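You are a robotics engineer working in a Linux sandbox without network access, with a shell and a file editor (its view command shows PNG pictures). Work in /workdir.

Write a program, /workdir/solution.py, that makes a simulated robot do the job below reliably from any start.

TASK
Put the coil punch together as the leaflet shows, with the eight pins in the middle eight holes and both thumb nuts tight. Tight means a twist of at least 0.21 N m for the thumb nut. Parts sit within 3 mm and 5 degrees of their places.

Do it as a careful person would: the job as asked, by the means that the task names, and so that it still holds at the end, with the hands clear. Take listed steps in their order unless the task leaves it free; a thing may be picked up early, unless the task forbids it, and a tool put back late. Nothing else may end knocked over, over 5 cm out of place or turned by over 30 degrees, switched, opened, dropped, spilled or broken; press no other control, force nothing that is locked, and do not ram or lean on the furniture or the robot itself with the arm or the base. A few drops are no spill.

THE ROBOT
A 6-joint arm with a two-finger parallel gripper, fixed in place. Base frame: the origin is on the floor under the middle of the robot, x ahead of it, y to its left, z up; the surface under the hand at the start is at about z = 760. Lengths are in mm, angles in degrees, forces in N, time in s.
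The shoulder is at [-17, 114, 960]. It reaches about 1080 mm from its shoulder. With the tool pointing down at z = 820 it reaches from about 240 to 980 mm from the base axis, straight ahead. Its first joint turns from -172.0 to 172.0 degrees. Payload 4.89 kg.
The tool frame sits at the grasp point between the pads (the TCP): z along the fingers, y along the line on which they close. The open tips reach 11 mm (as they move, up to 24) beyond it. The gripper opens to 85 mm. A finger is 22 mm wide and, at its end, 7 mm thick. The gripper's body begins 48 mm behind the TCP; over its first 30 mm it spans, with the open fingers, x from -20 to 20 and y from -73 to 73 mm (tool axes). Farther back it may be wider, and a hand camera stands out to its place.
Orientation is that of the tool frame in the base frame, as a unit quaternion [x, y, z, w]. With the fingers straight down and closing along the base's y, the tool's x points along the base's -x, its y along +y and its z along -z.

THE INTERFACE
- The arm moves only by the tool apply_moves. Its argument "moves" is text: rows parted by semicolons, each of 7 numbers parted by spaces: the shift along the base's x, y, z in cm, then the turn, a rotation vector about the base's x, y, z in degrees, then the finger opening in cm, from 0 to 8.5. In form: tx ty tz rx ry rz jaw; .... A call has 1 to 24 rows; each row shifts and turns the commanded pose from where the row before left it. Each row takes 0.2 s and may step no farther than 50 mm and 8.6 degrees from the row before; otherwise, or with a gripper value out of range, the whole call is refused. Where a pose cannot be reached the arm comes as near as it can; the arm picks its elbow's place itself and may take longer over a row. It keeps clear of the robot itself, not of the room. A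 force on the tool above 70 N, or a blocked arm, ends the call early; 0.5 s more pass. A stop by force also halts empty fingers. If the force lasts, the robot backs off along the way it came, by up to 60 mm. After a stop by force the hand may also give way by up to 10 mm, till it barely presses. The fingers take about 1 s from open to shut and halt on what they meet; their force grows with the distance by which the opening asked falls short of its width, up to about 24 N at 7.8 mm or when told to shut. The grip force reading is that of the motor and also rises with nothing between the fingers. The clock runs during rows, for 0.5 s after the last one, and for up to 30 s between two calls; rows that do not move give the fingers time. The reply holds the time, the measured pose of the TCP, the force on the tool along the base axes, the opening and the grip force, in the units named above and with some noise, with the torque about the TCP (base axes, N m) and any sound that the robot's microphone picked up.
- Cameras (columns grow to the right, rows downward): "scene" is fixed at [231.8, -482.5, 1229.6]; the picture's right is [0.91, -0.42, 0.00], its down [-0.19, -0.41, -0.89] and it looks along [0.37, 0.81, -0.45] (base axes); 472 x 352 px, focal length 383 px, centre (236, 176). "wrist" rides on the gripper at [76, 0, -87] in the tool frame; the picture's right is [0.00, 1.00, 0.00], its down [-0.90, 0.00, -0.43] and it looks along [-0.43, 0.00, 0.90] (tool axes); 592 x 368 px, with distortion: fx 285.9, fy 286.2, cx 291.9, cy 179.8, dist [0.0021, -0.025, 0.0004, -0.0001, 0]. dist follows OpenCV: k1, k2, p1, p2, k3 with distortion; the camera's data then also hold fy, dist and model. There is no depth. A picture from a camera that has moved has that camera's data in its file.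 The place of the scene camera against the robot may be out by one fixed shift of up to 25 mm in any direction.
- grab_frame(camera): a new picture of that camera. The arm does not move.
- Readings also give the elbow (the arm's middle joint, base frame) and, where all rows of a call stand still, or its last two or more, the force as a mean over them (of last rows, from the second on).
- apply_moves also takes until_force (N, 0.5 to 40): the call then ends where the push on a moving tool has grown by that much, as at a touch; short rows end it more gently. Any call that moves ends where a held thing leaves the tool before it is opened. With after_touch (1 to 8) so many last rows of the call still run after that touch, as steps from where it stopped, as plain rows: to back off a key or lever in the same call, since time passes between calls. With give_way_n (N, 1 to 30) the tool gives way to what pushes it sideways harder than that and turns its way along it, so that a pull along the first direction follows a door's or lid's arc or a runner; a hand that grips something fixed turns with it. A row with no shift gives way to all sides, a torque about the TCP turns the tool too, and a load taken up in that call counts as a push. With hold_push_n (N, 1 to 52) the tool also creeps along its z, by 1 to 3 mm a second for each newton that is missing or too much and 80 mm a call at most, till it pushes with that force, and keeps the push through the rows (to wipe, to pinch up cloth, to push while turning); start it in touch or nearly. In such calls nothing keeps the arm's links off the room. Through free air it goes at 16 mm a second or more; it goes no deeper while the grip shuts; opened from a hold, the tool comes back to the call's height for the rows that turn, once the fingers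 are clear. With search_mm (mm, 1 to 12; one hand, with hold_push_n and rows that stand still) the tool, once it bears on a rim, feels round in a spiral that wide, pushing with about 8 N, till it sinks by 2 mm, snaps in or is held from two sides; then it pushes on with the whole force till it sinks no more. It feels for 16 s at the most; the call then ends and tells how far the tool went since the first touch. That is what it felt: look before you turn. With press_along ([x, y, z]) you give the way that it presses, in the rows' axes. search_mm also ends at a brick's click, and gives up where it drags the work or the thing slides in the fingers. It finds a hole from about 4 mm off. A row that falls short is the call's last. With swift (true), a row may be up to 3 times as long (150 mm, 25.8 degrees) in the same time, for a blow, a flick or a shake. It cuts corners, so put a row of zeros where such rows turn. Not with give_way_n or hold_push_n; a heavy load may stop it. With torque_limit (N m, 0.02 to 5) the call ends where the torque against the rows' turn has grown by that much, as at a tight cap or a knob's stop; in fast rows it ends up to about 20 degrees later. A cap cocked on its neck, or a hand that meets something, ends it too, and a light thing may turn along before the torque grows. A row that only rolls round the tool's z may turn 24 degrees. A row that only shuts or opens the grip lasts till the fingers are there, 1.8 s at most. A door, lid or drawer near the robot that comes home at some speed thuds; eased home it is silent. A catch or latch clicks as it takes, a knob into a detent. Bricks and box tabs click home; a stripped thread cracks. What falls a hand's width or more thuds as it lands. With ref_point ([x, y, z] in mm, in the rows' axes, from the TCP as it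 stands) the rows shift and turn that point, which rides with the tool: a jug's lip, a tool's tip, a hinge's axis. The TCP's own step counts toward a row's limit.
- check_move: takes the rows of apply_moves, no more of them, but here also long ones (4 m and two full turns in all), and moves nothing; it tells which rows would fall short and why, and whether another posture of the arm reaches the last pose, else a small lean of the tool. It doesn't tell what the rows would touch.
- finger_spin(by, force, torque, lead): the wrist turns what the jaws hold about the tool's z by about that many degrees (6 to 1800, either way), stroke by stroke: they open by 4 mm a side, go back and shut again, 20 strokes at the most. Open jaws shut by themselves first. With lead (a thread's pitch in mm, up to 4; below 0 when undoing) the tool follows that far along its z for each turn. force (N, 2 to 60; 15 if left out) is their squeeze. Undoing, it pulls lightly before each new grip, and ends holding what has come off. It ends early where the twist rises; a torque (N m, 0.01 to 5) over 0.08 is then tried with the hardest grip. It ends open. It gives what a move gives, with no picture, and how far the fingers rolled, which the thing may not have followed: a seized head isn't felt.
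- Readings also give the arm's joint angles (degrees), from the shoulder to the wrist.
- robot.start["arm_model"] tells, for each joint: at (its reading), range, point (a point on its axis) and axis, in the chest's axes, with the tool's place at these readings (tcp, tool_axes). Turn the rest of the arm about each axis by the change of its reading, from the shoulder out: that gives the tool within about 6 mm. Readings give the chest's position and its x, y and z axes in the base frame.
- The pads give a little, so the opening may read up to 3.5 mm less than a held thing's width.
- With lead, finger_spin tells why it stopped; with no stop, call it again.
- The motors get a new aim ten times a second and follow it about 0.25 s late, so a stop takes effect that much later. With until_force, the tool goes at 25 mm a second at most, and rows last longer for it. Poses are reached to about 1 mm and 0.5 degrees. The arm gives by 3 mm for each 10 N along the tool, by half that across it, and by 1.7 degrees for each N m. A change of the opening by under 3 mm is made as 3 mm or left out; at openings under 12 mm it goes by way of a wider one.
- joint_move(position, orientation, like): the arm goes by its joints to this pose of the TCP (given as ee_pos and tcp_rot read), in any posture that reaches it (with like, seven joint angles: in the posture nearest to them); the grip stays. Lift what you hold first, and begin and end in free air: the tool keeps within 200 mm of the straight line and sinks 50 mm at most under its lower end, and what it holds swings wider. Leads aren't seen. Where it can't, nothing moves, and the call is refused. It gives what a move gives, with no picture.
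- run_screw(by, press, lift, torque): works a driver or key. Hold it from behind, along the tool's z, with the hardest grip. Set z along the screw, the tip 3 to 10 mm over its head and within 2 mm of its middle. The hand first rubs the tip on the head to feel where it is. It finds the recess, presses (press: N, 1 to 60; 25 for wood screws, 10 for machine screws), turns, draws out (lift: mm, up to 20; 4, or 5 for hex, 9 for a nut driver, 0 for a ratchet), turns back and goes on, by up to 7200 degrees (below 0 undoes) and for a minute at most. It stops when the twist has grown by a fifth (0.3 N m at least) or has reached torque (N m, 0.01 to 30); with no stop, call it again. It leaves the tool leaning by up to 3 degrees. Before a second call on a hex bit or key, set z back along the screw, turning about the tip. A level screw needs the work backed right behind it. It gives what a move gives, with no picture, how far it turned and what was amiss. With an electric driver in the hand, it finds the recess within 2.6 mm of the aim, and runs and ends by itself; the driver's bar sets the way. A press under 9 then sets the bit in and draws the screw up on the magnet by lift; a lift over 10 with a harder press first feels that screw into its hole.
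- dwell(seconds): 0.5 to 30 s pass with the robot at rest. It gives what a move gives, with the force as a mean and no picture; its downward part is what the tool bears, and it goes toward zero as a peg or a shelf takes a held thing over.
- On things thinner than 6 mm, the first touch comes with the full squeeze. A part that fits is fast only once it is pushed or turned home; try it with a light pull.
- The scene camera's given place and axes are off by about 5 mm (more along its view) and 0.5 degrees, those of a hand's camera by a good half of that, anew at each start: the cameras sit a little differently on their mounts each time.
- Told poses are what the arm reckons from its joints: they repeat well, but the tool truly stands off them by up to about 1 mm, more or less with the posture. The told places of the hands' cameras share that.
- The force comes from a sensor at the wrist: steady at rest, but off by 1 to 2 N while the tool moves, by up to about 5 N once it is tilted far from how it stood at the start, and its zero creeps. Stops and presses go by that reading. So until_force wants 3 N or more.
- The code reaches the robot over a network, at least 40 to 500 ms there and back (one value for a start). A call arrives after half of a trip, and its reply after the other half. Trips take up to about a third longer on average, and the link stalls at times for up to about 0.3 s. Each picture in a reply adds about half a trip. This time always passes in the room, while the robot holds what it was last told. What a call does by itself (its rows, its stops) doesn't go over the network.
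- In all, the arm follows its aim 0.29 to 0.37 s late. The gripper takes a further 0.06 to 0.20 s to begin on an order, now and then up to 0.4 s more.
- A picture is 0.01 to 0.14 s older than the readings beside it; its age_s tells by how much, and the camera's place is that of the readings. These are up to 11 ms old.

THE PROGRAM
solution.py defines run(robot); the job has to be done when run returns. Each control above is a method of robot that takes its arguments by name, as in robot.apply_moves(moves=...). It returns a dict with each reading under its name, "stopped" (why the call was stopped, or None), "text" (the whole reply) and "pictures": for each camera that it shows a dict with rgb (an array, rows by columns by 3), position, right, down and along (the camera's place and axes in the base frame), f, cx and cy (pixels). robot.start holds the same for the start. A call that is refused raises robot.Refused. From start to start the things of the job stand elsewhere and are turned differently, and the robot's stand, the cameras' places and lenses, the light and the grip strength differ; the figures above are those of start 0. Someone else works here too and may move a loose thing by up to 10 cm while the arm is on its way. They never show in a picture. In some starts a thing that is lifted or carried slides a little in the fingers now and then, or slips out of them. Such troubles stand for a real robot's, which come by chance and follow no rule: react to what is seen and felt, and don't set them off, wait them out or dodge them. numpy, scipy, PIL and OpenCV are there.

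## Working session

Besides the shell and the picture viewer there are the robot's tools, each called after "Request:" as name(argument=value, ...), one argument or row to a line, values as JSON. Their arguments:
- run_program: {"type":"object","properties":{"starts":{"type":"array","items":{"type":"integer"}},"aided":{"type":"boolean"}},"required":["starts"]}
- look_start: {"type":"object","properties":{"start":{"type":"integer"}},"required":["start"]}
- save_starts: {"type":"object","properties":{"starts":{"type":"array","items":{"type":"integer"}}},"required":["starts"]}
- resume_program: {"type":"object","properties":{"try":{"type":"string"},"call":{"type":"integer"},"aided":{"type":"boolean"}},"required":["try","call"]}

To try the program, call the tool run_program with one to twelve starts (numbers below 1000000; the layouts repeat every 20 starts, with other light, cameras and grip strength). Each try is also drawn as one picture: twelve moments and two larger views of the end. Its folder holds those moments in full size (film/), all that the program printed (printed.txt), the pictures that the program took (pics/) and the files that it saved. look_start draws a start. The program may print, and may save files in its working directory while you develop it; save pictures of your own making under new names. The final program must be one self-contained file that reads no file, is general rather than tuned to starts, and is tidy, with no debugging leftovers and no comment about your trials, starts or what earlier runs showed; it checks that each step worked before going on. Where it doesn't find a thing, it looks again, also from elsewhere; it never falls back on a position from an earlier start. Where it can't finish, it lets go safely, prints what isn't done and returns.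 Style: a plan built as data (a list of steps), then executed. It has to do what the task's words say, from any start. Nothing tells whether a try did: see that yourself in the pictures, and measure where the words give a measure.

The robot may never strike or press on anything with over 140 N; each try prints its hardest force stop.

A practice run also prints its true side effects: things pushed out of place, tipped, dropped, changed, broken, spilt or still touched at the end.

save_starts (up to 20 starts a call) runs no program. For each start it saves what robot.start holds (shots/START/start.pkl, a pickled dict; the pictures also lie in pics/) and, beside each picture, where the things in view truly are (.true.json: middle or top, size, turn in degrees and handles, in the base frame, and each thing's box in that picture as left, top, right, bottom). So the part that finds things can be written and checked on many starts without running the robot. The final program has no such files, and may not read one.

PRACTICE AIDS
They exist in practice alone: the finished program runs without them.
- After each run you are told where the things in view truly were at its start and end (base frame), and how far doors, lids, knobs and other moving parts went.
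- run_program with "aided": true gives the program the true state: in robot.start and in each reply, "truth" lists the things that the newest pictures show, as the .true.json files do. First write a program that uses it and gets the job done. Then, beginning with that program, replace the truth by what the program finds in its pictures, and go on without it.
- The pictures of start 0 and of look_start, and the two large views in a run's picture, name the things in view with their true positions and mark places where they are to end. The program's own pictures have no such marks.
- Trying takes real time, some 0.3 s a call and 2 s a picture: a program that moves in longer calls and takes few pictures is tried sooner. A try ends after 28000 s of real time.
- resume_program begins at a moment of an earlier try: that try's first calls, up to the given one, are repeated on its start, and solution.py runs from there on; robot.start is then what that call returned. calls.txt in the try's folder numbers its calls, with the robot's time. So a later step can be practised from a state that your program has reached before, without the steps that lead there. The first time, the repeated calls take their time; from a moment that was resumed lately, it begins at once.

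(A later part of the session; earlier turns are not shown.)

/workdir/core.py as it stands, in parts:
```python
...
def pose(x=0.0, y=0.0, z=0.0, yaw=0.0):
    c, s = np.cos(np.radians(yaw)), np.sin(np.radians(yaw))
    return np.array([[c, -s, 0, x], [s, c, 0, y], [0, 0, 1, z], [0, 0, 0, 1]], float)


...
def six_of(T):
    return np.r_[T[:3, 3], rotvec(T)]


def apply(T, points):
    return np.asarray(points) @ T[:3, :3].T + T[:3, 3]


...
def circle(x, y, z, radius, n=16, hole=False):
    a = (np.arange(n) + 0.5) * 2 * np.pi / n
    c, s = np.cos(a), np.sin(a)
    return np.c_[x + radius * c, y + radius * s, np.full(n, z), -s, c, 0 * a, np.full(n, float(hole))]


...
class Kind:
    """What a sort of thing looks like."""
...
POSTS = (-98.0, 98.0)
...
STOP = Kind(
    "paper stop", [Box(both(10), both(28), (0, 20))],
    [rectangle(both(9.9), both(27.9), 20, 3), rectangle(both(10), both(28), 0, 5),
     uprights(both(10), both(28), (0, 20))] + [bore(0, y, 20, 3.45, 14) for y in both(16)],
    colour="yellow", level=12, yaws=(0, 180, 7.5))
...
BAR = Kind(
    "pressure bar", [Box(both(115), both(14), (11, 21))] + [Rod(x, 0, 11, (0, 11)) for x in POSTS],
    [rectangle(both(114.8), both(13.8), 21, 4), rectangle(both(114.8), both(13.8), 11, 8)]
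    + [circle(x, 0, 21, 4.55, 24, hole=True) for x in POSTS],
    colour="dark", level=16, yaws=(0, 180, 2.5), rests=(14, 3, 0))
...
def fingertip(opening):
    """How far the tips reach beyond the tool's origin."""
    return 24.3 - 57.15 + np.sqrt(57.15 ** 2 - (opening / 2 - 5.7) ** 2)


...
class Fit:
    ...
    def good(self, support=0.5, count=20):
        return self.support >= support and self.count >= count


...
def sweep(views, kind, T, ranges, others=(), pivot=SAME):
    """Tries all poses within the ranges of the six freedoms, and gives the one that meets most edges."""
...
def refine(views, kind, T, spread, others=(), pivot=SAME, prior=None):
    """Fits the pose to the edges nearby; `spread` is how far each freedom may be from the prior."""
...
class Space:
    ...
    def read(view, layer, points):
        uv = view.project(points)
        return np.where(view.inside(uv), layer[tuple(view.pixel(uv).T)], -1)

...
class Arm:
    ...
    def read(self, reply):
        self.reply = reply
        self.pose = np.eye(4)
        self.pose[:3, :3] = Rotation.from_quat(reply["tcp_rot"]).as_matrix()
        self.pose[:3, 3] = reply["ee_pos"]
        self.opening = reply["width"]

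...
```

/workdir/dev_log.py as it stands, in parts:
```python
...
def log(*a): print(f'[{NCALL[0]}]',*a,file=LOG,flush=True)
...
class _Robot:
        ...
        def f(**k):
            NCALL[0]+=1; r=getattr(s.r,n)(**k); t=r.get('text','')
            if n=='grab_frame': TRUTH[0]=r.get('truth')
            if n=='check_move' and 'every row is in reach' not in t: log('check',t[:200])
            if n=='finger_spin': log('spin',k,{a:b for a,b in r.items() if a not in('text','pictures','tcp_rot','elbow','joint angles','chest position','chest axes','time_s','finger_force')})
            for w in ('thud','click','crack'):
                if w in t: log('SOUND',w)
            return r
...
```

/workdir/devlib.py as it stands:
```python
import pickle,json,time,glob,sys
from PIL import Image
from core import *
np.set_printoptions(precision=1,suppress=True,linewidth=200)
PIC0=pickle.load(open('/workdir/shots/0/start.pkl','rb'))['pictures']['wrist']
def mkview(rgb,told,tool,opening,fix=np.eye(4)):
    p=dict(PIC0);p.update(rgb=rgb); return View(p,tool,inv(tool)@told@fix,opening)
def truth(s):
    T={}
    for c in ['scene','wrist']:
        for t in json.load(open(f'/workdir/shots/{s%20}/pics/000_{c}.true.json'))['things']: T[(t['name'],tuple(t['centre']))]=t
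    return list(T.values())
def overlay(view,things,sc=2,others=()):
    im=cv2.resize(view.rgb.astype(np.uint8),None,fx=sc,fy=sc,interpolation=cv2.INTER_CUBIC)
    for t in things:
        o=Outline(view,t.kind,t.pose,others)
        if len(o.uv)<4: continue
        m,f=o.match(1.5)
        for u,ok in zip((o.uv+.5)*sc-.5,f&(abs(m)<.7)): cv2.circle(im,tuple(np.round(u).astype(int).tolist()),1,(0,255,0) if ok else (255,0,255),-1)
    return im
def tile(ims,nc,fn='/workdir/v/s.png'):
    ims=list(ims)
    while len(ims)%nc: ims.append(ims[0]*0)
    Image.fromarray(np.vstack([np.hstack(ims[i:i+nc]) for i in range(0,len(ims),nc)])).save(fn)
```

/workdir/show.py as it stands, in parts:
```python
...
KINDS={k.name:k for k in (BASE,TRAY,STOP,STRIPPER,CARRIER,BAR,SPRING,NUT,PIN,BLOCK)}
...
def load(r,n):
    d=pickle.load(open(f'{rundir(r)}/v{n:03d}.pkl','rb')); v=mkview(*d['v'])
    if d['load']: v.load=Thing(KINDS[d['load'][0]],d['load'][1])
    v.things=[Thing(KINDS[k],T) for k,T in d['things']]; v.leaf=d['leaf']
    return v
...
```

```bash
cd /workdir && ./lg 055_start109 | awk '/== +3 /,/== +8 /' | sed "s/{.hold_push_n.: 5, .search_mm.: 2} STOP row 3: it sank and bears again, or is held from two sides/SEARCH/" | cut -c1-150
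```

```text
[116] == 3 stripper plate on the posts t=198 cpu=38
[120] fit measure stripper plate [26] d [0.17 0.53 -0.55 -0. -0. -0.01] at [688.9 459.7 773.4] -61.39 sup 0.87/245
[120] take stripper plate w 34 tilt 0 tool tilt 0
[121] settle [-0.05 0.15 0.22] [0.02 0.26 0.05]
[122] move 11 {6} OK z 39.7 F [0. 0.2 0.8] M [-0.04 0. 0.01] w 45.6
[123] move 4 {4} OK z 35.9 F [-0.1 0.1 0.3] M [-0.02 -0.02 0.01] w 45.6
[125] move 6 {25} OK z 66.1 F [-0.2 -0.2 -4.] M [0.01 -0.03 -0.02] w 34.0
[129] fit weigh_up stripper plate [27] d [0.16 0.16 -0.29 -0.05 0.07 0.13] at [717.8 176.2 910.8] -115.55 sup 0.87/159
[129] fit measure punch base [27] d [0.12 -0.4 0.01 0. -0. -0.12] at [756.2 184.4 759.8] -115.88 sup 0.99/174
[141] settle [-0.13 -0. 0.29] [0.04 0.2 -0.01]
[142] move 9 {5} OK z 140.6 F [-0.3 0.1 -2.9] M [-0.03 -0.03 0.01] w 34.0
[146] torque [-0.05 -0.01 0.01]
[147] move 5 {5} OK z 127.7 F [0.2 0.8 -0.5] M [0.21 -0.11 0.] w 34.0
[151] torque [0.16 -0.09 -0.01]
[152] move 0 SEARCH z 120.2 F [0.1 -0.7 0.6] M [0.07 0. 0.] w 34.0
[156] torque [0.05 0. 0.04]
[157] move 18 {5} STOP row 4: F z 116.0 F [-0.2 -0.2 0.5] M [-0.01 0.05 0.02] w 34.0
[158] move 0 SEARCH z 115.9 F [-0.1 0. 1.] M [0.05 -0.02 0.02] w 34.0
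[162] torque [0.09 -0.04 0.03]
[163] move 16 {5} STOP row 3: F z 115.5 F [0.6 0.1 -0.2] M [-0.06 0.04 0.01] w 34.0
[164] move 0 SEARCH z 115.3 F [0.1 0.2 0.4] M [0.08 -0.03 0.02] w 34.0
[168] torque [0.08 -0. 0.02]
[169] move 16 {5} STOP row 3: F z 115.2 F [0.3 -0.2 1.] M [0.05 0.04 0.03] w 34.0
[170] move 0 SEARCH z 115.1 F [-0.2 -0.8 0.5] M [0.03 0.01 0.] w 34.0
[174] torque [0.05 0.01 0.03]
[175] move 16 {5} STOP row 3: F z 115.0 F [0.2 -0.3 0.6] M [0.01 0.03 0.01] w 34.0
[175] TROUBLE the stripper plate sticks on its way down
[176] move 8 {30} OK z 174.1 F [0. 0.3 -3.8] M [-0.06 0.01 -0.01] w 34.0
[176] == 3 stripper plate on the posts t=293 cpu=39
[179] fit weigh_up stripper plate [28] d [0.39 0.03 -0.03 -0.02 -4.54 0.15] at [718.3 175.6 909.4] -115.85 sup 0.85/156
[179] fit measure punch base [28] d [0.14 -0.02 0.05 0. -0. -0.02] at [756.3 184.4 759.9] -115.9 sup 0.97/173
[184] settle [-0.18 -0.05 -0.29] [0.08 -0.12 -0.01]
[185] move 9 {5} OK z 141.1 F [0. -0.4 -3.] M [0.06 0.01 0.01] w 34.0
[189] torque [0.08 0.01 0.01]
[190] move 5 {5} OK z 125.9 F [0.3 -0.1 -3.1] M [0.02 0.06 0.01] w 34.0
[194] torque [0.02 0.04 0.01]
[198] torque [0.01 0.04 0.02]
[199] move 20 {5} OK z 67.9 F [0.2 -0.1 -2.7] M [0.03 0.02 0.02] w 34.0
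[203] torque [-0.01 0.05 0.02]
[204] move 5 {3} STOP row 5: F z 65.1 F [0.2 0. -1.9] M [0.07 0.01 0.01] w 34.0
[207] fit leave stripper plate [29] d [0.31 -0.41 0.11 0.01 -0.16 0.01] at [778.3 173.4 803.] -115.88 sup 0.85/225
[207] == 4 spring 1 on its post t=332 cpu=40
[211] fit measure die spring [30] d [-0.4 -0.57 0.34 -0. -0. -0.] at [692.4 0.2 760.3] -100.0 sup 0.90/72
[211] take die spring w 18 tilt 0 tool tilt 0
[212] settle [-0.09 -0.07 -0.15] [-0.02 0.11 -0.04]
[213] move 11 {6} OK z 42.0 F [0.3 -0.1 -0.2] M [-0.01 0.04 0.01] w 29.6
[214] move 4 {4} OK z 37.5 F [0.1 0.5 -0.1] M [-0.08 0.01 0.] w 29.6
[216] move 6 {25} OK z 67.8 F [0.3 0.1 -1.] M [-0.02 0.05 -0.02] w 18.0
[220] fit weigh_up die spring [31] d [0.12 0.23 -0.1 -0.04 -0.52 -0.] at [765.4 202.7 910.3] -115.87 sup 0.79/57
[220] fit measure punch base [31] d [-0.4 -0.63 -0.1 0. 0. 0.13] at [755.9 184.9 759.8] -115.77 sup 0.93/148
[227] settle [-0.03 -0.06 -0.07] [0.16 0.32 0.1]
[228] move 9 {5} OK z 155.5 F [0.1 -0.2 -0.1] M [0.02 0.02 0.01] w 18.0
[229] move 5 {5} OK z 141.0 F [-0.1 0.2 0.] M [-0.03 -0.02 0.01] w 18.0
[230] move 18 {5} OK z 89.3 F [-0.1 0.2 0.2] M [-0.05 -0.01 0.] w 18.0
[231] move 5 {3} STOP row 5: F z 87.0 F [0.4 0.3 0.6] M [-0.05 0.02 0.02] w 18.0
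[234] fit leave die spring [32] d [0.17 0.27 0.56 0.05 0.07 -0.] at [821.2 262.1 809.3] -115.77 sup 0.88/68
[234] == 5 spring 2 on its post t=373 cpu=41
[238] fit measure die spring [33] d [0.09 -0.17 0.41 0. 0. -0.] at [758. -260.8 760.4] -120.0 sup 0.89/72
[238] take die spring w 18 tilt 0 tool tilt 0
[241] settle [-0.39 -0.19 0.41] [-0.23 -0.23 0.11]
[242] move 11 {6} OK z 41.5 F [0.3 0.1 0.2] M [-0.02 0.04 0.01] w 29.6
[243] move 4 {4} OK z 37.4 F [0.2 0.1 0.3] M [-0.01 0.02 0.] w 29.6
[245] move 6 {25} OK z 67.7 F [0.1 0. -1.1] M [-0.01 0.02 -0.01] w 18.0
[249] fit weigh_up die spring [34] d [-0.21 -0.12 -0.06 -0.6 0.54 -0.] at [734.4 142.3 910.] -115.76 sup 0.88/49
[249] fit measure punch base [34] d [-0.01 0.01 -0.05 -0. 0. 0.1] at [755.9 184.9 759.7] -115.67 sup 0.97/118
[253] settle [-0.05 -0.06 -0.15] [-0.23 -0.23 0.09]
[254] move 9 {5} OK z 155.8 F [0.2 0.1 0.3] M [-0.03 0.04 0.01] w 18.0
[255] move 5 {5} OK z 141.0 F [-0.1 0.1 -0.1] M [-0.02 -0.01 0.01] w 18.0
[256] move 18 {5} OK z 89.0 F [0. 0. 0.5] M [-0.01 0.01 0.] w 18.0
[257] move 5 {3} STOP row 5: F z 86.5 F [0.1 0.2 0.8] M [-0.03 0. 0.01] w 18.0
[260] fit leave die spring [35] d [-0.12 0.27 0.6 -0.14 -0.09 -0.] at [736.3 85.8 809.3] -115.67 sup 0.91/67
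[260] == 6 pin carrier on the springs t=415 cpu=42
[264] fit measure pin carrier [36] d [-0.32 0.34 -0.24 -0. -0. -0.04] at [746. 491.1 773.8] -61.4 sup 1.00/209
[264] take pin carrier w 34 tilt 0 tool tilt 0
[266] settle [0.11 -0.17 -0.17] [-0.1 0.06 -0.07]
[267] move 11 {6} OK z 42.5 F [-0.1 -0.1 0.4] M [0. 0. 0.01] w 45.6
[268] move 4 {4} OK z 38.7 F [-0.1 0.1 0.6] M [-0.01 -0.02 0.02] w 45.6
[270] move 6 {25} OK z 68.5 F [0.2 0.3 -3.] M [-0.05 0.03 -0.01] w 34.0
[274] fit weigh_up pin carrier [37] d [-0.06 0.21 1.75 -0.02 0.01 0.17] at [718. 175.2 908.4] -115.49 sup 0.92/158
[274] fit measure punch base [37] d [-0.29 0.15 0.01 -0. -0. 0.36] at [756.8 184.1 759.7] -115.96 sup 1.00/70
[282] settle [-0.09 0.07 0.22] [0.06 -0.05 0.04]
[283] move 9 {5} OK z 145.7 F [-0.4 -0.2 -2.2] M [0.03 -0.02 0.02] w 34.0
[287] torque [0.02 0.01 0.02]
[288] move 6 {5} OK z 132.0 F [-0.6 0.1 0.9] M [0.27 -0.13 0.05] w 34.0
[292] torque [0.25 -0.12 0.04]
[293] move 0 SEARCH z 100.4 F [0.6 0.6 -0.8] M [0.04 0.01 0.03] w 34.0
[294] move 5 {3} STOP row 4: F z 100.4 F [0.4 0.1 -2.] M [0.03 0.02 0.02] w 34.0
[297] fit leave pin carrier [38] d [0.38 -0.79 0.17 0.1 -0.22 -0.14] at [778.4 173.2 833.9] -116.09 sup 0.94/196
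[297] == 7 pin 1 in its hole t=470 cpu=43
[302] fit measure punch pin [39] d [0.08 0.62 -0.04 0. -0. 0.] at [844.6 -28. 764.] 59.74 sup 0.78/50
[302] take punch pin w 11 tilt 0 tool tilt 0
[306] settle [0.21 -0.4 -0.24] [-0.1 -0.06 -0.11]
[307] move 11 {6} OK z 75.2 F [-0.4 -0.1 0.2] M [0.01 -0.06 0.01] w 22.8
[308] move 4 {4} OK z 71.2 F [-0.3 -0.1 0.2] M [0.01 -0.05 0.] w 22.8
[310] move 6 {25} OK z 100.8 F [0. -0.1 -1.1] M [0. 0.01 -0.01] w 10.8
[315] fit weigh_up punch pin [40] d [-0.4 0.26 -0.32 0.03 2.38 -0.] at [827.7 197.4 856.9] -115.99 sup 0.70/57
[315] fit measure pin carrier [40] d [-0.12 -0.24 -0.09 0. 0. -0.08] at [778.4 173.7 833.6] -116.04 sup 0.96/146
[319] settle [-0.16 0.05 0.05] [0.26 0.02 -0.05]
[320] move 9 {4} OK z 146.3 F [-0.3 0.2 0.1] M [-0.06 -0.04 0.] w 10.8
[321] move 11 {5} OK z 115.2 F [-0.5 0.1 2.8] M [-0.02 -0.03 0.02] w 10.8
[322] move 5 {3} STOP row 4: F z 115.2 F [0.1 0.3 0.9] M [-0.05 -0.04 0.02] w 10.8
[323] move 0 SEARCH z 115.1 F [0.7 1.2 -0.3] M [-0.03 0. 0.01] w 10.8
[324] move 5 {3} STOP row 4: F z 115.1 F [0.5 0.6 -0.1] M [-0.06 0.02 0.01] w 10.8
[325] move 0 SEARCH z 115.1 F [-0.4 -0.9 0.2] M [-0.07 -0.05 0.] w 10.8
[326] move 5 {3} STOP row 4: F z 115.1 F [0. 0. -0.1] M [-0.04 -0.05 0.] w 10.8
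[327] move 0 SEARCH z 115.4 F [0.2 1.5 -0.6] M [-0.03 0.01 0.] w 10.8
[328] move 5 {3} STOP row 4: F z 115.4 F [0.2 0.6 0.4] M [-0.04 0.01 0.] w 10.8
[329] move 0 SEARCH z 115.1 F [1.2 1.3 -0.1] M [-0.05 0.01 0.] w 10.8
[330] move 5 {3} STOP row 4: F z 115.1 F [0.7 0.7 0.] M [-0.09 0.02 0.] w 10.8
[330] TROUBLE the punch pin sticks on its way down
[331] move 13 {30} OK z 216.5 F [-0.2 0.2 -1.2] M [-0.03 -0.02 -0.02] w 10.8
[331] == 7 pin 1 in its hole t=547 cpu=44
[334] fit weigh_up punch pin [41] d [0.49 0.01 -0.06 -0.11 1.58 -0.] at [825.5 197.3 857.] -115.82 sup 0.68/57
[334] fit weigh_up punch pin [41] d [-0.28 0.03 0.31 -0.1 0.88 0.] at [825.5 197.4 856.7] -115.82 sup 0.93/57
[334] fit measure pin carrier [41] d [-0.36 -0.21 0.09 -0. 0. 0.39] at [778. 173.5 833.7] -115.65 sup 0.97/144
[344] settle [-0.18 -0.15 0.27] [0.1 -0.25 0.23]
[345] move 15 {4} OK z 147.2 F [0. -0.1 0.1] M [-0.03 0.02 0.02] w 10.8
[346] move 11 {5} OK z 115.8 F [-2.4 -2.8 1.6] M [-0.12 0.08 0.03] w 10.8
[347] move 5 {3} STOP row 4: F z 115.5 F [-0.4 -0.2 0.3] M [-0.06 0.01 0.02] w 10.8
[348] move 0 SEARCH z 115.2 F [0.8 -1.5 0.] M [-0.09 0.02 0.01] w 10.8
[349] move 5 {3} STOP row 4: F z 115.2 F [0.6 -0.4 0.] M [-0.01 0.02 0.02] w 10.8
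[350] move 0 SEARCH z 115.1 F [0.3 1.4 0.4] M [0. -0.02 0.01] w 10.8
[351] move 5 {3} STOP row 3: F z 115.1 F [0.2 0.6 0.6] M [-0.06 -0.02 0.01] w 10.8
[352] move 0 SEARCH z 115.1 F [0.3 -1.5 0.7] M [-0.03 -0.06 0.01] w 10.8
[353] move 5 {3} STOP row 4: F z 115.1 F [0.1 -0.4 0.6] M [0. -0.06 0.01] w 10.8
[354] move 0 SEARCH z 115.1 F [0.4 -1.9 0.1] M [0. -0.02 0.01] w 10.8
[355] move 5 {3} STOP row 4: F z 115.1 F [0.2 -0.6 -0.1] M [0.03 -0.04 0.02] w 10.8
[355] TROUBLE the punch pin sticks on its way down
[356] move 13 {30} OK z 217.7 F [0.5 0. -0.9] M [-0.03 0.06 0.] w 10.8
[356] set_down [845. -29. 781.] tilt 0 tool tilt 1
[359] fit weigh_up punch pin [42] d [-0.15 0.19 0.13 0.24 0.02 -0.] at [844.9 -28.8 826.3] 99.9 sup 0.74/57
[359] fit measure pin block [42] d [-0.15 -0.57 -0.25 -0. -0. 0.07] at [834.2 -75.5 759.7] 99.8 sup 1.00/76
[365] settle [-0.16 -0.01 -0.18] [-0.12 0.16 -0.18]
[366] move 14 {4} OK z 85.0 F [0.2 1. 0.1] M [0.01 0. 0.03] w 10.8
[389] fit measure pin block [46, 47, 48] d [-0.06 -0.43 -0.63 -0. 0. -0.13] at [834.6 -76.3 759.4] 99.63 sup 0.91/342
[389] fit find_in_nest punch pin [46, 47, 48] d [-0.11 1.07 -0.54 -0.19 -2.54 0.01] at [843.8 -29.2 762.8] 99.63 sup 0.71/152
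[389] == 7 pin 1 in its hole t=659 cpu=46
[393] fit measure punch pin [49] d [0.02 -0.19 -0.04 0. 0. 0.] at [843.8 -31.2 763.3] 59.63 sup 0.68/50
[393] take punch pin w 11 tilt 0 tool tilt 0
[395] settle [0.32 0.15 0.63] [0.06 -0.1 -0.27]
[396] move 11 {6} OK z 73.9 F [0.2 -0.2 0.3] M [0.01 0.04 0.03] w 22.8
[397] move 4 {4} OK z 69.8 F [0. 0. 0.4] M [-0.03 0. 0.01] w 22.8
[399] move 6 {25} OK z 99.9 F [-0.1 0.3 -0.7] M [-0.07 -0.02 0.] w 10.8
[404] fit weigh_up punch pin [50] d [0.5 0.09 -0.09 0.63 0.49 -0.] at [824.6 196.3 858.] -115.83 sup 0.80/56
[404] fit measure pin carrier [50] d [0.26 -0.23 0.1 0. 0. -0.06] at [778.3 174.9 833.8] -115.72 sup 0.93/149
[412] settle [-0.19 -0.07 -0.09] [-0.07 -0.24 0.18]
[413] move 9 {4} STOP row 6: F z 153.5 F [0.4 0. 0.5] M [-0.02 0. 0.02] w 10.8
[414] move 6 {25} OK z 181.9 F [0.5 0.3 -0.7] M [-0.07 0.06 0.] w 10.8
[417] fit weigh_up punch pin [51] d [0.97 0.13 -0.18 -0.35 1.65 0.] at [825.1 197.2 857.9] -115.81 sup 0.93/57
[417] fit measure pin carrier [51] d [0.09 -0.03 0.05 0. 0. -0.07] at [778.4 174.9 833.9] -115.78 sup 0.98/146
[420] settle [0.12 -0.1 0.44] [0.12 -0.1 0.04]
[421] move 9 {4} OK z 147.4 F [-0.1 -0.2 -0.1] M [0.01 -0.01 0.02] w 10.8
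[422] move 11 {5} OK z 115.9 F [0. -0.5 0.5] M [-0.02 0.04 0.02] w 10.8
[423] move 5 {3} STOP row 5: F z 112.6 F [0.2 0.1 0.9] M [-0.06 0.01 0.01] w 10.8
[426] fit leave punch pin [52] d [-0.81 -1.5 0.11 0.21 -0.12 0.] at [797.7 214.5 804.8] -115.96 sup 0.77/31
[426] == 8 pin 2 in its hole t=711 cpu=47
```

```bash
cd /workdir && cat > t_pinz.py <<'E'
import glob,re,numpy as np
for d in sorted(glob.glob('runs/05[25]_*')):
    s=open(d+'/log.txt').read(); out=[]
    for m in re.finditer(r'==  \d+ pin \d in its hole.*?(?===|\Z)',s,re.S):
        t=m.group(0); a=re.findall(r"move 4 \{'until_force': 4\} OK z ([\d.]+)",t); b=re.findall(r"move 5 \{'until_force': 3\} (OK|STOP).*? z ([\d.]+)",t)
        if a and b: out.append(round(float(b[0][1])-float(a[0]),1))
    print(d[5:],out)
E
python t_pinz.py; OMP_NUM_THREADS=1 python show.py 055_start112 2 2 None 67 67o 73o 80o
```

```text
052_start100 [41.0, 41.3, 40.9, 41.0, 41.2, 41.2, 41.1, 41.1]
052_start101 [41.2, 41.0, 40.9, 41.0, 41.2, 41.2, 41.1, 41.3]
052_start102 []
052_start103 [41.2, 40.8, 41.2, 41.0, 41.3, 40.8, 41.0, 41.1]
052_start92 [40.9, 41.1, 40.9, 41.0, 41.0, 40.9, 41.0, 41.0]
052_start93 [41.0, 41.1, 41.1, 41.2, 40.9, 41.0, 41.2, 41.3]
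052_start94 [41.2, 41.0, 41.2, 41.4, 41.0, 41.0, 41.3, 41.2]
052_start95 [41.2, 41.7, 41.0, 41.0, 41.3, 41.3, 41.1, 41.1]
052_start96 [40.9, 41.0, 41.0, 41.0, 41.1, 41.1, 41.0, 41.3]
052_start97 [41.2, 41.0, 41.0, 39.9, 41.3, 41.2, 41.1, 41.1]
052_start98 [41.4, 42.8, 41.1, 40.9, 41.1, 41.1, 41.2, 41.0]
052_start99 [41.1, 41.0, 41.0, 40.8, 40.1, 41.1, 41.1, 41.0]
055_start104 [41.3, 40.9, 41.4, 41.2, 41.1, 41.4, 41.0, 41.4]
055_start105 [40.8, 41.3, 40.8, 41.2, 41.1, 40.9, 41.1]
055_start106 [41.0, 41.1, 42.4, 40.2, 41.5, 40.8, 41.1, 41.2]
055_start107 [40.7, 40.8, 40.9, 41.0, 40.7, 43.6, 41.2, 40.9]
055_start108 [40.9, 41.1, 41.0, 41.1, 41.1, 41.0, 40.9, 41.2]
055_start109 [44.0, 42.8, 40.9, 41.3, 40.8, 40.8, 41.1, 40.9, 41.0]
055_start110 [41.1, 41.0, 40.8, 40.9, 41.1, 41.1, 41.9, 41.1]
055_start111 [41.2, 41.0, 41.1, 41.5, 41.1, 41.2, 40.9, 41.1]
055_start112 [40.9, 40.9, 41.0, 41.3, 41.0, 40.9, 40.8, 41.1]
055_start113 [41.3, 41.0, 40.9, 41.2, 40.8, 41.0, 41.3, 41.3]
```

View /workdir/v/s.png

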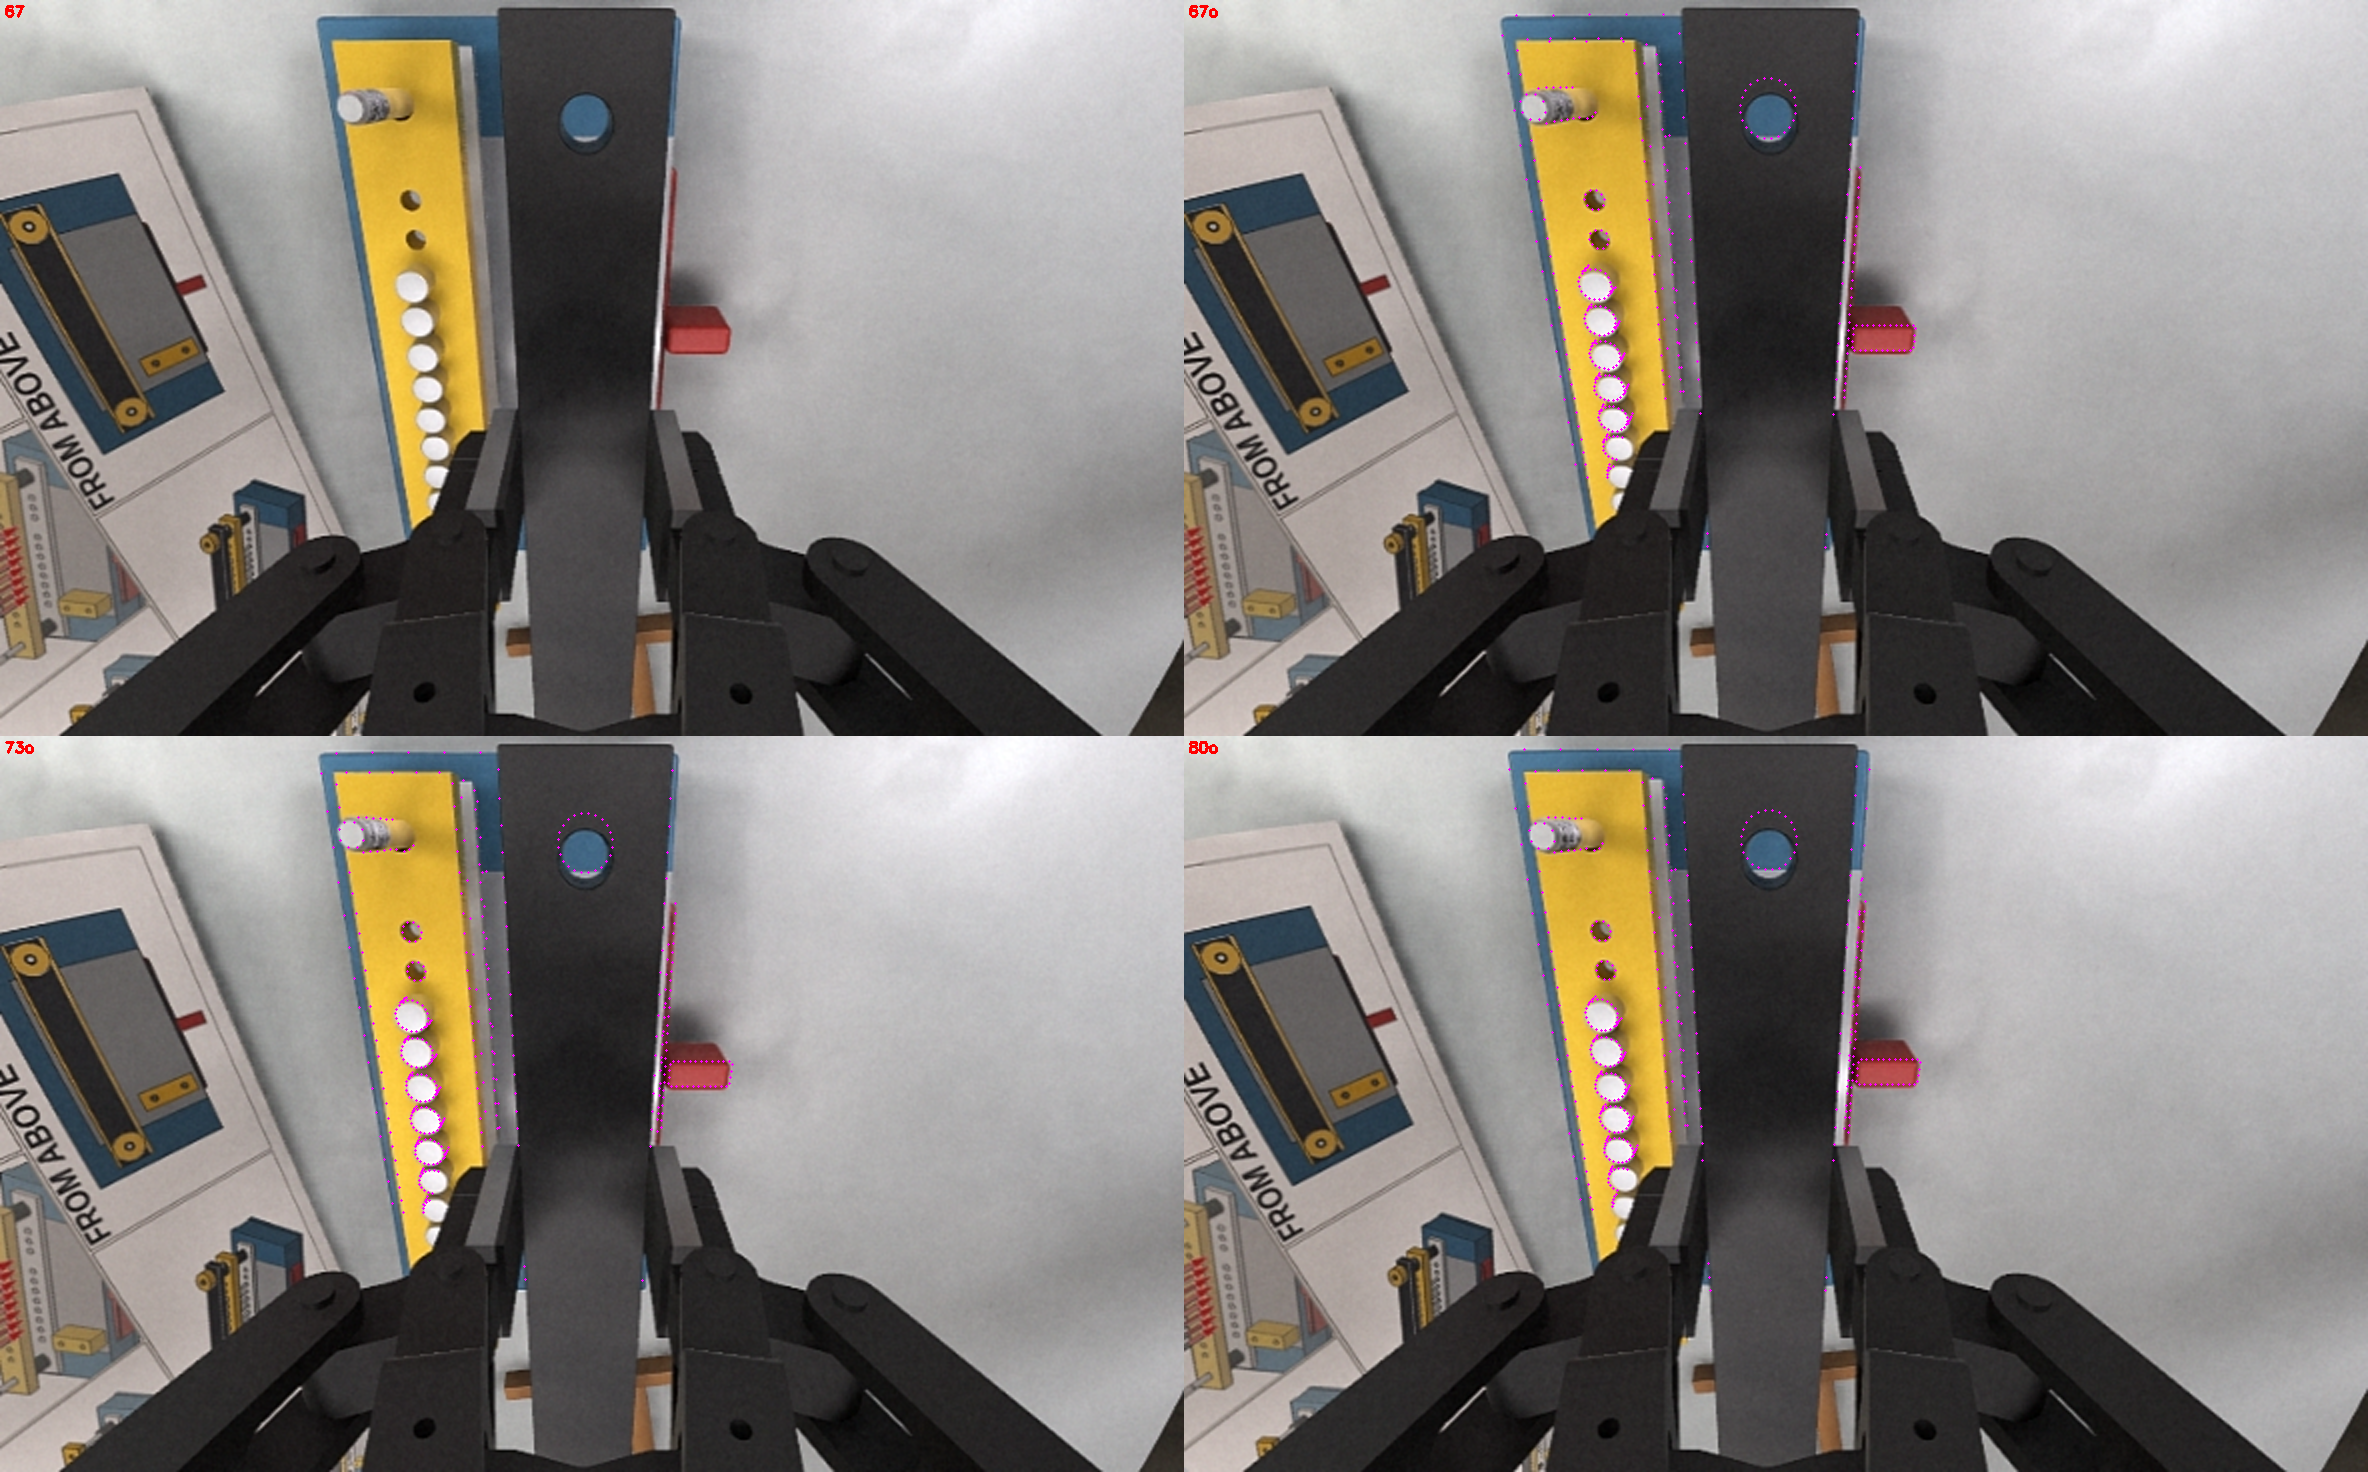

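```bash
cd /workdir && cat > t_wu.py <<'E'
from show import *
def weigh(view,kind,T,hold,width,rule):
    pads = inv(hold) @ pose(z=fingertip(width) - 6); yaw=.5
    fit = refine([view], kind, T, (0.7, 0.7, 0.4, 0.4, 0.7, yaw), pivot=pads)
    for down, margin in ((0, 0.13), (8,0.13)):
        if not fit.good(0.7 if rule==0 else 0.9):
            slid = sweep([view], kind, T, (9, 0, down, 0, 18, 0), pivot=pads)
            other = refine([view], kind, slid, (1, 0.7, 0.6 + down / 8, 0.4, 2, yaw), pivot=pads)
            if (other.support > fit.support + margin) if rule==0 else (other.support*other.count > (fit.support+(0.13 if down else 0.07))*fit.count): fit=other
    return fit
BAR2=Kind("pressure bar", BAR.solids, BAR.edges[:2]+[circle(x, 0, 21, 4.55, 24) for x in POSTS],yaws=BAR.yaws)
for d in sorted(glob.glob('runs/05[125]_*')):
    rr=d.split('/')[-1]
    for fn in sorted(glob.glob(d+'/v*.pkl')):
        n=int(fn[-7:-4])
        if n>130: break
        p=pickle.load(open(fn,'rb'))
        if not p['load'] or not KINDS[p['load'][0]].is_long: continue
        v=load(rr,n); kind,T=v.load.kind,v.load.pose; v.load=None; hold=inv(v.tool)@T; w=28 if kind is BAR else 34
        fs=[weigh(v,kind,T,hold,w,0),weigh(v,kind,T,hold,w,1)]+([weigh(v,BAR2,T,hold,w,1)] if kind is BAR else [])
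        end=lambda f:apply(inv(T)@f.pose,(0,0,0))
        if kind is BAR or np.linalg.norm(end(fs[0])-end(fs[1]))>.2:
            print(rr[4:],n,kind.name[:8],' | '.join('%.2f/%d x%.1f z%.1f p%.1f'%(f.support,f.count,*six_of(inv(T)@f.pose)[[0,2,4]]) for f in fs))
E
OMP_NUM_THREADS=1 python t_wu.py
```

```text
start80 61 pressure 1.00/48 x-1.6 z-2.0 p2.9 | 1.00/48 x-1.6 z-2.0 p2.9 | 1.00/48 x-1.6 z-2.0 p2.9
start80 64 pressure 0.71/79 x0.1 z0.1 p0.6 | 0.71/79 x0.1 z0.1 p0.6 | 0.89/79 x0.2 z0.1 p-0.1
start81 81 pressure 0.66/79 x0.1 z0.2 p-1.4 | 0.66/79 x0.1 z0.2 p-1.4 | 0.74/78 x-0.0 z0.3 p-1.2
start82 65 pressure 0.74/74 x-0.0 z0.2 p-0.4 | 0.82/74 x0.2 z0.0 p-0.8 | 0.93/74 x0.2 z0.0 p-0.7
start83 72 pressure 0.74/72 x-0.4 z-0.2 p-0.3 | 0.74/72 x-0.4 z-0.2 p-0.3 | 0.83/71 x-0.4 z-0.1 p-0.2
start84 61 pressure 0.88/129 x0.5 z0.6 p0.3 | 0.88/129 x0.5 z0.6 p0.3 | 0.98/128 x0.1 z0.6 p0.2
start84 64 pressure 0.80/82 x0.5 z0.2 p-0.6 | 0.80/82 x0.5 z0.2 p-0.6 | 0.95/82 x-0.2 z0.2 p-0.6
start85 65 pressure 0.83/88 x0.1 z-0.3 p-1.0 | 0.83/88 x0.1 z-0.3 p-1.0 | 0.93/88 x0.0 z-0.3 p-0.9
start86 75 pressure 0.70/73 x0.5 z-0.0 p-0.3 | 0.70/73 x0.5 z-0.0 p-0.3 | 0.84/75 x-0.2 z-0.1 p-0.4
start87 88 pressure 0.76/80 x-0.8 z0.1 p1.4 | 0.76/80 x-0.8 z0.1 p1.4 | 0.92/79 x-0.3 z0.2 p1.3
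start88 71 pressure 0.92/152 x-0.3 z0.2 p-0.3 | 0.92/152 x-0.3 z0.2 p-0.3 | 0.96/151 x0.1 z0.3 p-0.2
start88 74 pressure 0.79/81 x1.1 z-1.3 p-2.2 | 0.79/81 x1.1 z-1.3 p-2.2 | 0.91/80 x0.6 z-1.4 p-2.2
start89 63 pressure 0.85/130 x2.0 z-1.0 p0.2 | 0.85/130 x2.0 z-1.0 p0.2 | 0.84/130 x2.0 z-1.0 p0.2
start89 66 pressure 0.78/81 x0.6 z-0.1 p-0.4 | 0.78/81 x0.6 z-0.1 p-0.4 | 0.91/80 x-0.1 z-0.0 p-0.2
start90 70 pressure 0.87/91 x-0.1 z-0.2 p-0.2 | 0.87/91 x-0.1 z-0.2 p-0.2 | 0.87/91 x-0.1 z-0.2 p-0.2
start90 73 pressure 0.75/65 x0.3 z0.1 p-0.8 | 0.75/65 x0.3 z0.1 p-0.8 | 0.82/65 x0.3 z0.0 p-0.9
start91 75 pressure 0.71/72 x-0.3 z-0.1 p1.0 | 0.71/72 x-0.3 z-0.1 p1.0 | 0.82/72 x-0.3 z-0.1 p0.9
start100 62 pressure 1.00/49 x0.4 z0.5 p-0.4 | 1.00/49 x0.4 z0.5 p-0.4 | 1.00/49 x0.4 z0.5 p-0.4
start100 65 pressure 0.78/80 x-0.2 z0.2 p0.7 | 0.78/80 x-0.2 z0.2 p0.7 | 0.94/81 x0.5 z0.2 p0.8
start101 74 pressure 0.77/86 x0.7 z-3.7 p-4.3 | 0.77/86 x0.7 z-3.7 p-4.3 | 0.86/86 x0.8 z-3.7 p-4.4
start103 75 pressure 0.73/78 x0.3 z0.1 p-0.4 | 0.73/78 x0.3 z0.1 p-0.4 | 0.78/78 x0.2 z0.1 p-0.5
start92 67 pressure 0.77/62 x0.5 z-0.2 p-0.3 | 0.78/78 x0.5 z-0.5 p-0.5 | 0.89/81 x-0.2 z-0.9 p-0.8
start94 72 pressure 0.80/79 x0.1 z0.0 p0.5 | 0.80/79 x0.1 z0.0 p0.5 | 0.94/79 x0.0 z0.0 p0.5
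start95 61 pressure 0.77/77 x-0.2 z0.2 p-0.4 | 0.85/78 x-0.0 z0.4 p-1.7 | 0.96/78 x-0.2 z0.4 p-1.6
start96 61 pressure 0.73/79 x-0.3 z0.2 p1.1 | 0.73/79 x-0.3 z0.2 p1.1 | 0.90/79 x-0.1 z0.2 p0.8
start97 68 pressure 0.68/66 x0.9 z-0.6 p-1.3 | 0.74/69 x1.5 z-1.2 p-3.9 | 0.86/70 x1.3 z-1.2 p-3.7
start98 64 pressure 0.71/79 x-0.5 z-0.1 p0.7 | 0.71/79 x-0.5 z-0.1 p0.7 | 0.76/78 x0.6 z0.2 p-0.3
start99 71 pressure 0.68/65 x0.5 z-0.5 p-1.5 | 0.79/67 x0.4 z-2.1 p-3.1 | 0.85/66 x-0.3 z-0.3 p-1.2
start104 68 pressure 0.85/151 x0.0 z0.1 p-0.1 | 0.85/151 x0.0 z0.1 p-0.1 | 0.93/151 x0.4 z0.1 p-0.0
start104 71 pressure 0.81/81 x0.1 z0.1 p-0.2 | 0.81/81 x0.1 z0.1 p-0.2 | 0.90/81 x0.1 z0.1 p-0.2
start106 62 pressure 0.60/125 x-6.6 z6.2 p1.4 | 0.51/145 x6.3 z3.0 p2.2 | 0.49/151 x6.7 z2.9 p2.2
start106 65 pressure 0.81/79 x-0.0 z0.1 p-0.3 | 0.81/79 x-0.0 z0.1 p-0.3 | 0.90/78 x-0.0 z0.1 p-0.3
start107 88 pressure 0.68/80 x-0.4 z0.0 p0.7 | 0.68/80 x-0.4 z0.0 p0.7 | 0.74/80 x-0.4 z0.1 p0.6
start108 64 pressure 0.87/151 x-0.1 z-0.2 p0.1 | 0.87/151 x-0.1 z-0.2 p0.1 | 0.90/151 x-0.1 z-0.2 p0.1
start108 67 pressure 0.74/81 x-0.4 z-0.1 p-0.1 | 0.74/81 x-0.4 z-0.1 p-0.1 | 0.86/81 x-0.3 z-0.1 p-0.2
start109 75 pressure 0.90/147 x0.7 z-0.5 p-0.0 | 0.90/147 x0.7 z-0.5 p-0.0 | 0.90/147 x0.7 z-0.5 p-0.0
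start109 78 pressure 0.78/80 x-0.2 z-0.0 p-0.2 | 0.78/80 x-0.2 z-0.0 p-0.2 | 0.86/80 x-0.1 z-0.0 p-0.2
start110 87 pressure 0.92/97 x-0.7 z-0.2 p0.1 | 0.92/97 x-0.7 z-0.2 p0.1 | 0.89/102 x-0.7 z-0.2 p0.1
start110 90 pressure 0.78/65 x-0.0 z0.0 p-0.5 | 0.72/79 x1.4 z-1.1 p-4.2 | 0.92/63 x-0.1 z0.1 p-0.4
start111 79 pressure 0.80/87 x0.2 z0.3 p0.5 | 0.80/87 x0.2 z0.3 p0.5 | 0.87/87 x0.2 z0.3 p0.4
start112 67 pressure 0.70/63 x-0.1 z-0.3 p0.6 | 0.73/73 x-2.6 z-0.9 p0.0 | 0.86/73 x-2.6 z-0.7 p0.4
start112 68 pressure 0.70/63 x0.1 z-0.2 p0.0 | 0.71/73 x-2.9 z-0.6 p-0.2 | 0.88/73 x-2.6 z-0.2 p0.3
start112 69 pressure 0.70/63 x-0.3 z-0.1 p0.2 | 0.74/73 x-2.6 z-0.5 p-0.3 | 0.89/73 x-2.7 z0.0 p0.4
start112 70 pressure 0.68/63 x0.0 z-0.1 p-0.0 | 0.78/73 x-2.2 z-0.8 p-0.8 | 0.88/73 x-2.3 z-0.2 p-0.1
start112 71 pressure 0.68/63 x0.0 z-0.0 p0.1 | 0.77/73 x-2.2 z-0.7 p-0.8 | 0.86/73 x-2.4 z-0.0 p0.0
start112 72 pressure 0.71/63 x0.1 z-0.0 p-0.0 | 0.84/90 x-2.2 z-0.9 p-1.0 | 0.84/73 x-2.4 z0.1 p0.3
start112 73 pressure 0.71/65 x0.2 z-0.2 p-0.1 | 0.81/85 x-2.5 z-0.2 p-0.5 | 0.78/73 x-2.6 z0.2 p0.3
start112 74 pressure 0.68/65 x0.1 z-0.0 p0.1 | 0.77/73 x-2.5 z-0.5 p-0.7 | 0.84/73 x-2.6 z0.1 p0.2
start112 75 pressure 0.68/65 x0.1 z-0.1 p-0.1 | 0.77/73 x-2.5 z-0.8 p-1.0 | 0.81/73 x-2.7 z0.1 p0.1
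start112 76 pressure 0.71/63 x-0.5 z-0.0 p-0.1 | 0.81/86 x-2.8 z-0.1 p-0.4 | 0.82/73 x-2.9 z0.2 p0.2
start112 77 pressure 0.70/63 x0.0 z0.0 p0.0 | 0.79/73 x-2.3 z-0.4 p-0.6 | 0.92/73 x-2.3 z-0.2 p-0.2
start112 78 pressure 0.69/67 x0.5 z-0.1 p-0.0 | 0.76/80 x-2.4 z-0.2 p-0.4 | 0.86/77 x-2.4 z-0.1 p-0.2
start112 79 pressure 0.70/67 x0.1 z-0.1 p-0.1 | 0.76/83 x-2.9 z-0.1 p-0.4 | 0.83/78 x-2.9 z0.0 p-0.2
start112 80 pressure 0.79/73 x-2.9 z-0.3 p-0.6 | 0.79/73 x-2.9 z-0.3 p-0.6 | 0.82/76 x-3.0 z0.0 p-0.2
start113 70 pressure 0.78/64 x0.2 z0.1 p-0.5 | 0.78/64 x0.2 z0.1 p-0.5 | 0.94/64 x-0.4 z0.0 p-0.6
```

```bash
cd /workdir && python - <<'E'
s=open('t_wu.py').read()
s=s.replace("0.7 if rule==0 else 0.9","0.7 if rule==0 else 0.85").replace("(other.support*other.count > (fit.support+(0.13 if down else 0.07))*fit.count)","(other.support > fit.support+(0.13 if down else 0.06))")
s=s.replace("fs=[weigh(v,kind,T,hold,w,0),weigh(v,kind,T,hold,w,1)]+([weigh(v,BAR2,T,hold,w,1)] if kind is BAR else [])","k2=BAR2 if kind is BAR else kind; fs=[weigh(v,k2,T,hold,w,0),weigh(v,k2,T,hold,w,1)]").replace("if kind is BAR or np","if fs[1].support<.8 or '112' in rr or np")
open('t_wu.py','w').write(s)
E
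OMP_NUM_THREADS=1 python t_wu.py
```

```text
start81 45 stripper 0.79/163 x-0.1 z0.5 p-0.3 | 0.79/163 x-0.1 z0.5 p-0.3
start81 81 pressure 0.74/78 x-0.0 z0.3 p-1.2 | 0.88/66 x-1.3 z4.9 p1.3
start88 35 stripper 0.76/154 x0.0 z0.3 p-0.1 | 0.76/154 x0.0 z0.3 p-0.1
start89 27 stripper 0.77/165 x-0.2 z0.2 p-0.1 | 0.77/165 x-0.2 z0.2 p-0.1
start101 38 stripper 0.74/162 x-0.1 z0.0 p0.0 | 0.74/162 x-0.1 z0.0 p0.0
start103 75 pressure 0.78/78 x0.2 z0.1 p-0.5 | 0.78/78 x0.2 z0.1 p-0.5
start92 31 stripper 0.77/174 x0.1 z-0.2 p-0.0 | 0.77/174 x0.1 z-0.2 p-0.0
start94 33 stripper 0.78/157 x0.1 z0.1 p-0.0 | 0.78/157 x0.1 z0.1 p-0.0
start95 25 stripper 0.80/159 x-0.0 z0.5 p-0.3 | 0.80/159 x-0.0 z0.5 p-0.3
start98 64 pressure 0.76/78 x0.6 z0.2 p-0.3 | 0.76/78 x0.6 z0.2 p-0.3
start99 71 pressure 0.85/66 x-0.3 z-0.3 p-1.2 | 0.91/66 x0.6 z-2.2 p-3.3
start107 88 pressure 0.74/80 x-0.4 z0.1 p0.6 | 0.74/80 x-0.4 z0.1 p0.6
start108 28 stripper 0.79/159 x0.4 z-0.4 p0.2 | 0.79/159 x0.4 z-0.4 p0.2
start112 31 stripper 0.83/170 x0.0 z0.1 p0.0 | 0.83/170 x0.0 z0.1 p0.0
start112 40 pin carr 0.85/159 x0.1 z-0.0 p-0.1 | 0.85/159 x0.1 z-0.0 p-0.1
start112 67 pressure 0.76/63 x-0.1 z-0.3 p0.6 | 0.86/73 x-2.6 z-0.7 p0.4
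start112 68 pressure 0.75/63 x-0.0 z-0.2 p0.0 | 0.88/73 x-2.6 z-0.2 p0.3
start112 69 pressure 0.75/63 x-0.3 z-0.1 p0.2 | 0.89/73 x-2.7 z0.0 p0.4
start112 70 pressure 0.75/63 x-0.0 z-0.1 p-0.0 | 0.88/73 x-2.3 z-0.2 p-0.1
start112 71 pressure 0.73/63 x-0.0 z-0.0 p0.1 | 0.86/73 x-2.4 z-0.0 p0.0
start112 72 pressure 0.75/63 x0.1 z-0.0 p0.0 | 0.84/73 x-2.4 z0.1 p0.3
start112 73 pressure 0.76/63 x0.1 z-0.1 p-0.1 | 0.76/63 x0.1 z-0.1 p-0.1
start112 74 pressure 0.74/65 x-0.0 z0.0 p0.1 | 0.84/73 x-2.6 z0.1 p0.2
start112 75 pressure 0.71/63 x-0.1 z-0.0 p-0.1 | 0.81/73 x-2.7 z0.1 p0.1
start112 76 pressure 0.73/63 x-0.5 z-0.0 p-0.1 | 0.82/73 x-2.9 z0.2 p0.2
start112 77 pressure 0.79/66 x-0.5 z-0.0 p-0.0 | 0.92/73 x-2.3 z-0.2 p-0.2
start112 78 pressure 0.74/66 x-0.6 z0.0 p0.0 | 0.86/77 x-2.4 z-0.1 p-0.2
start112 79 pressure 0.75/67 x0.0 z-0.1 p-0.1 | 0.83/78 x-2.9 z0.0 p-0.2
start112 80 pressure 0.72/67 x-0.2 z-0.1 p-0.1 | 0.82/76 x-3.0 z0.0 p-0.2
start113 34 stripper 0.78/180 x0.0 z0.0 p-0.1 | 0.78/180 x0.0 z0.0 p-0.1
```

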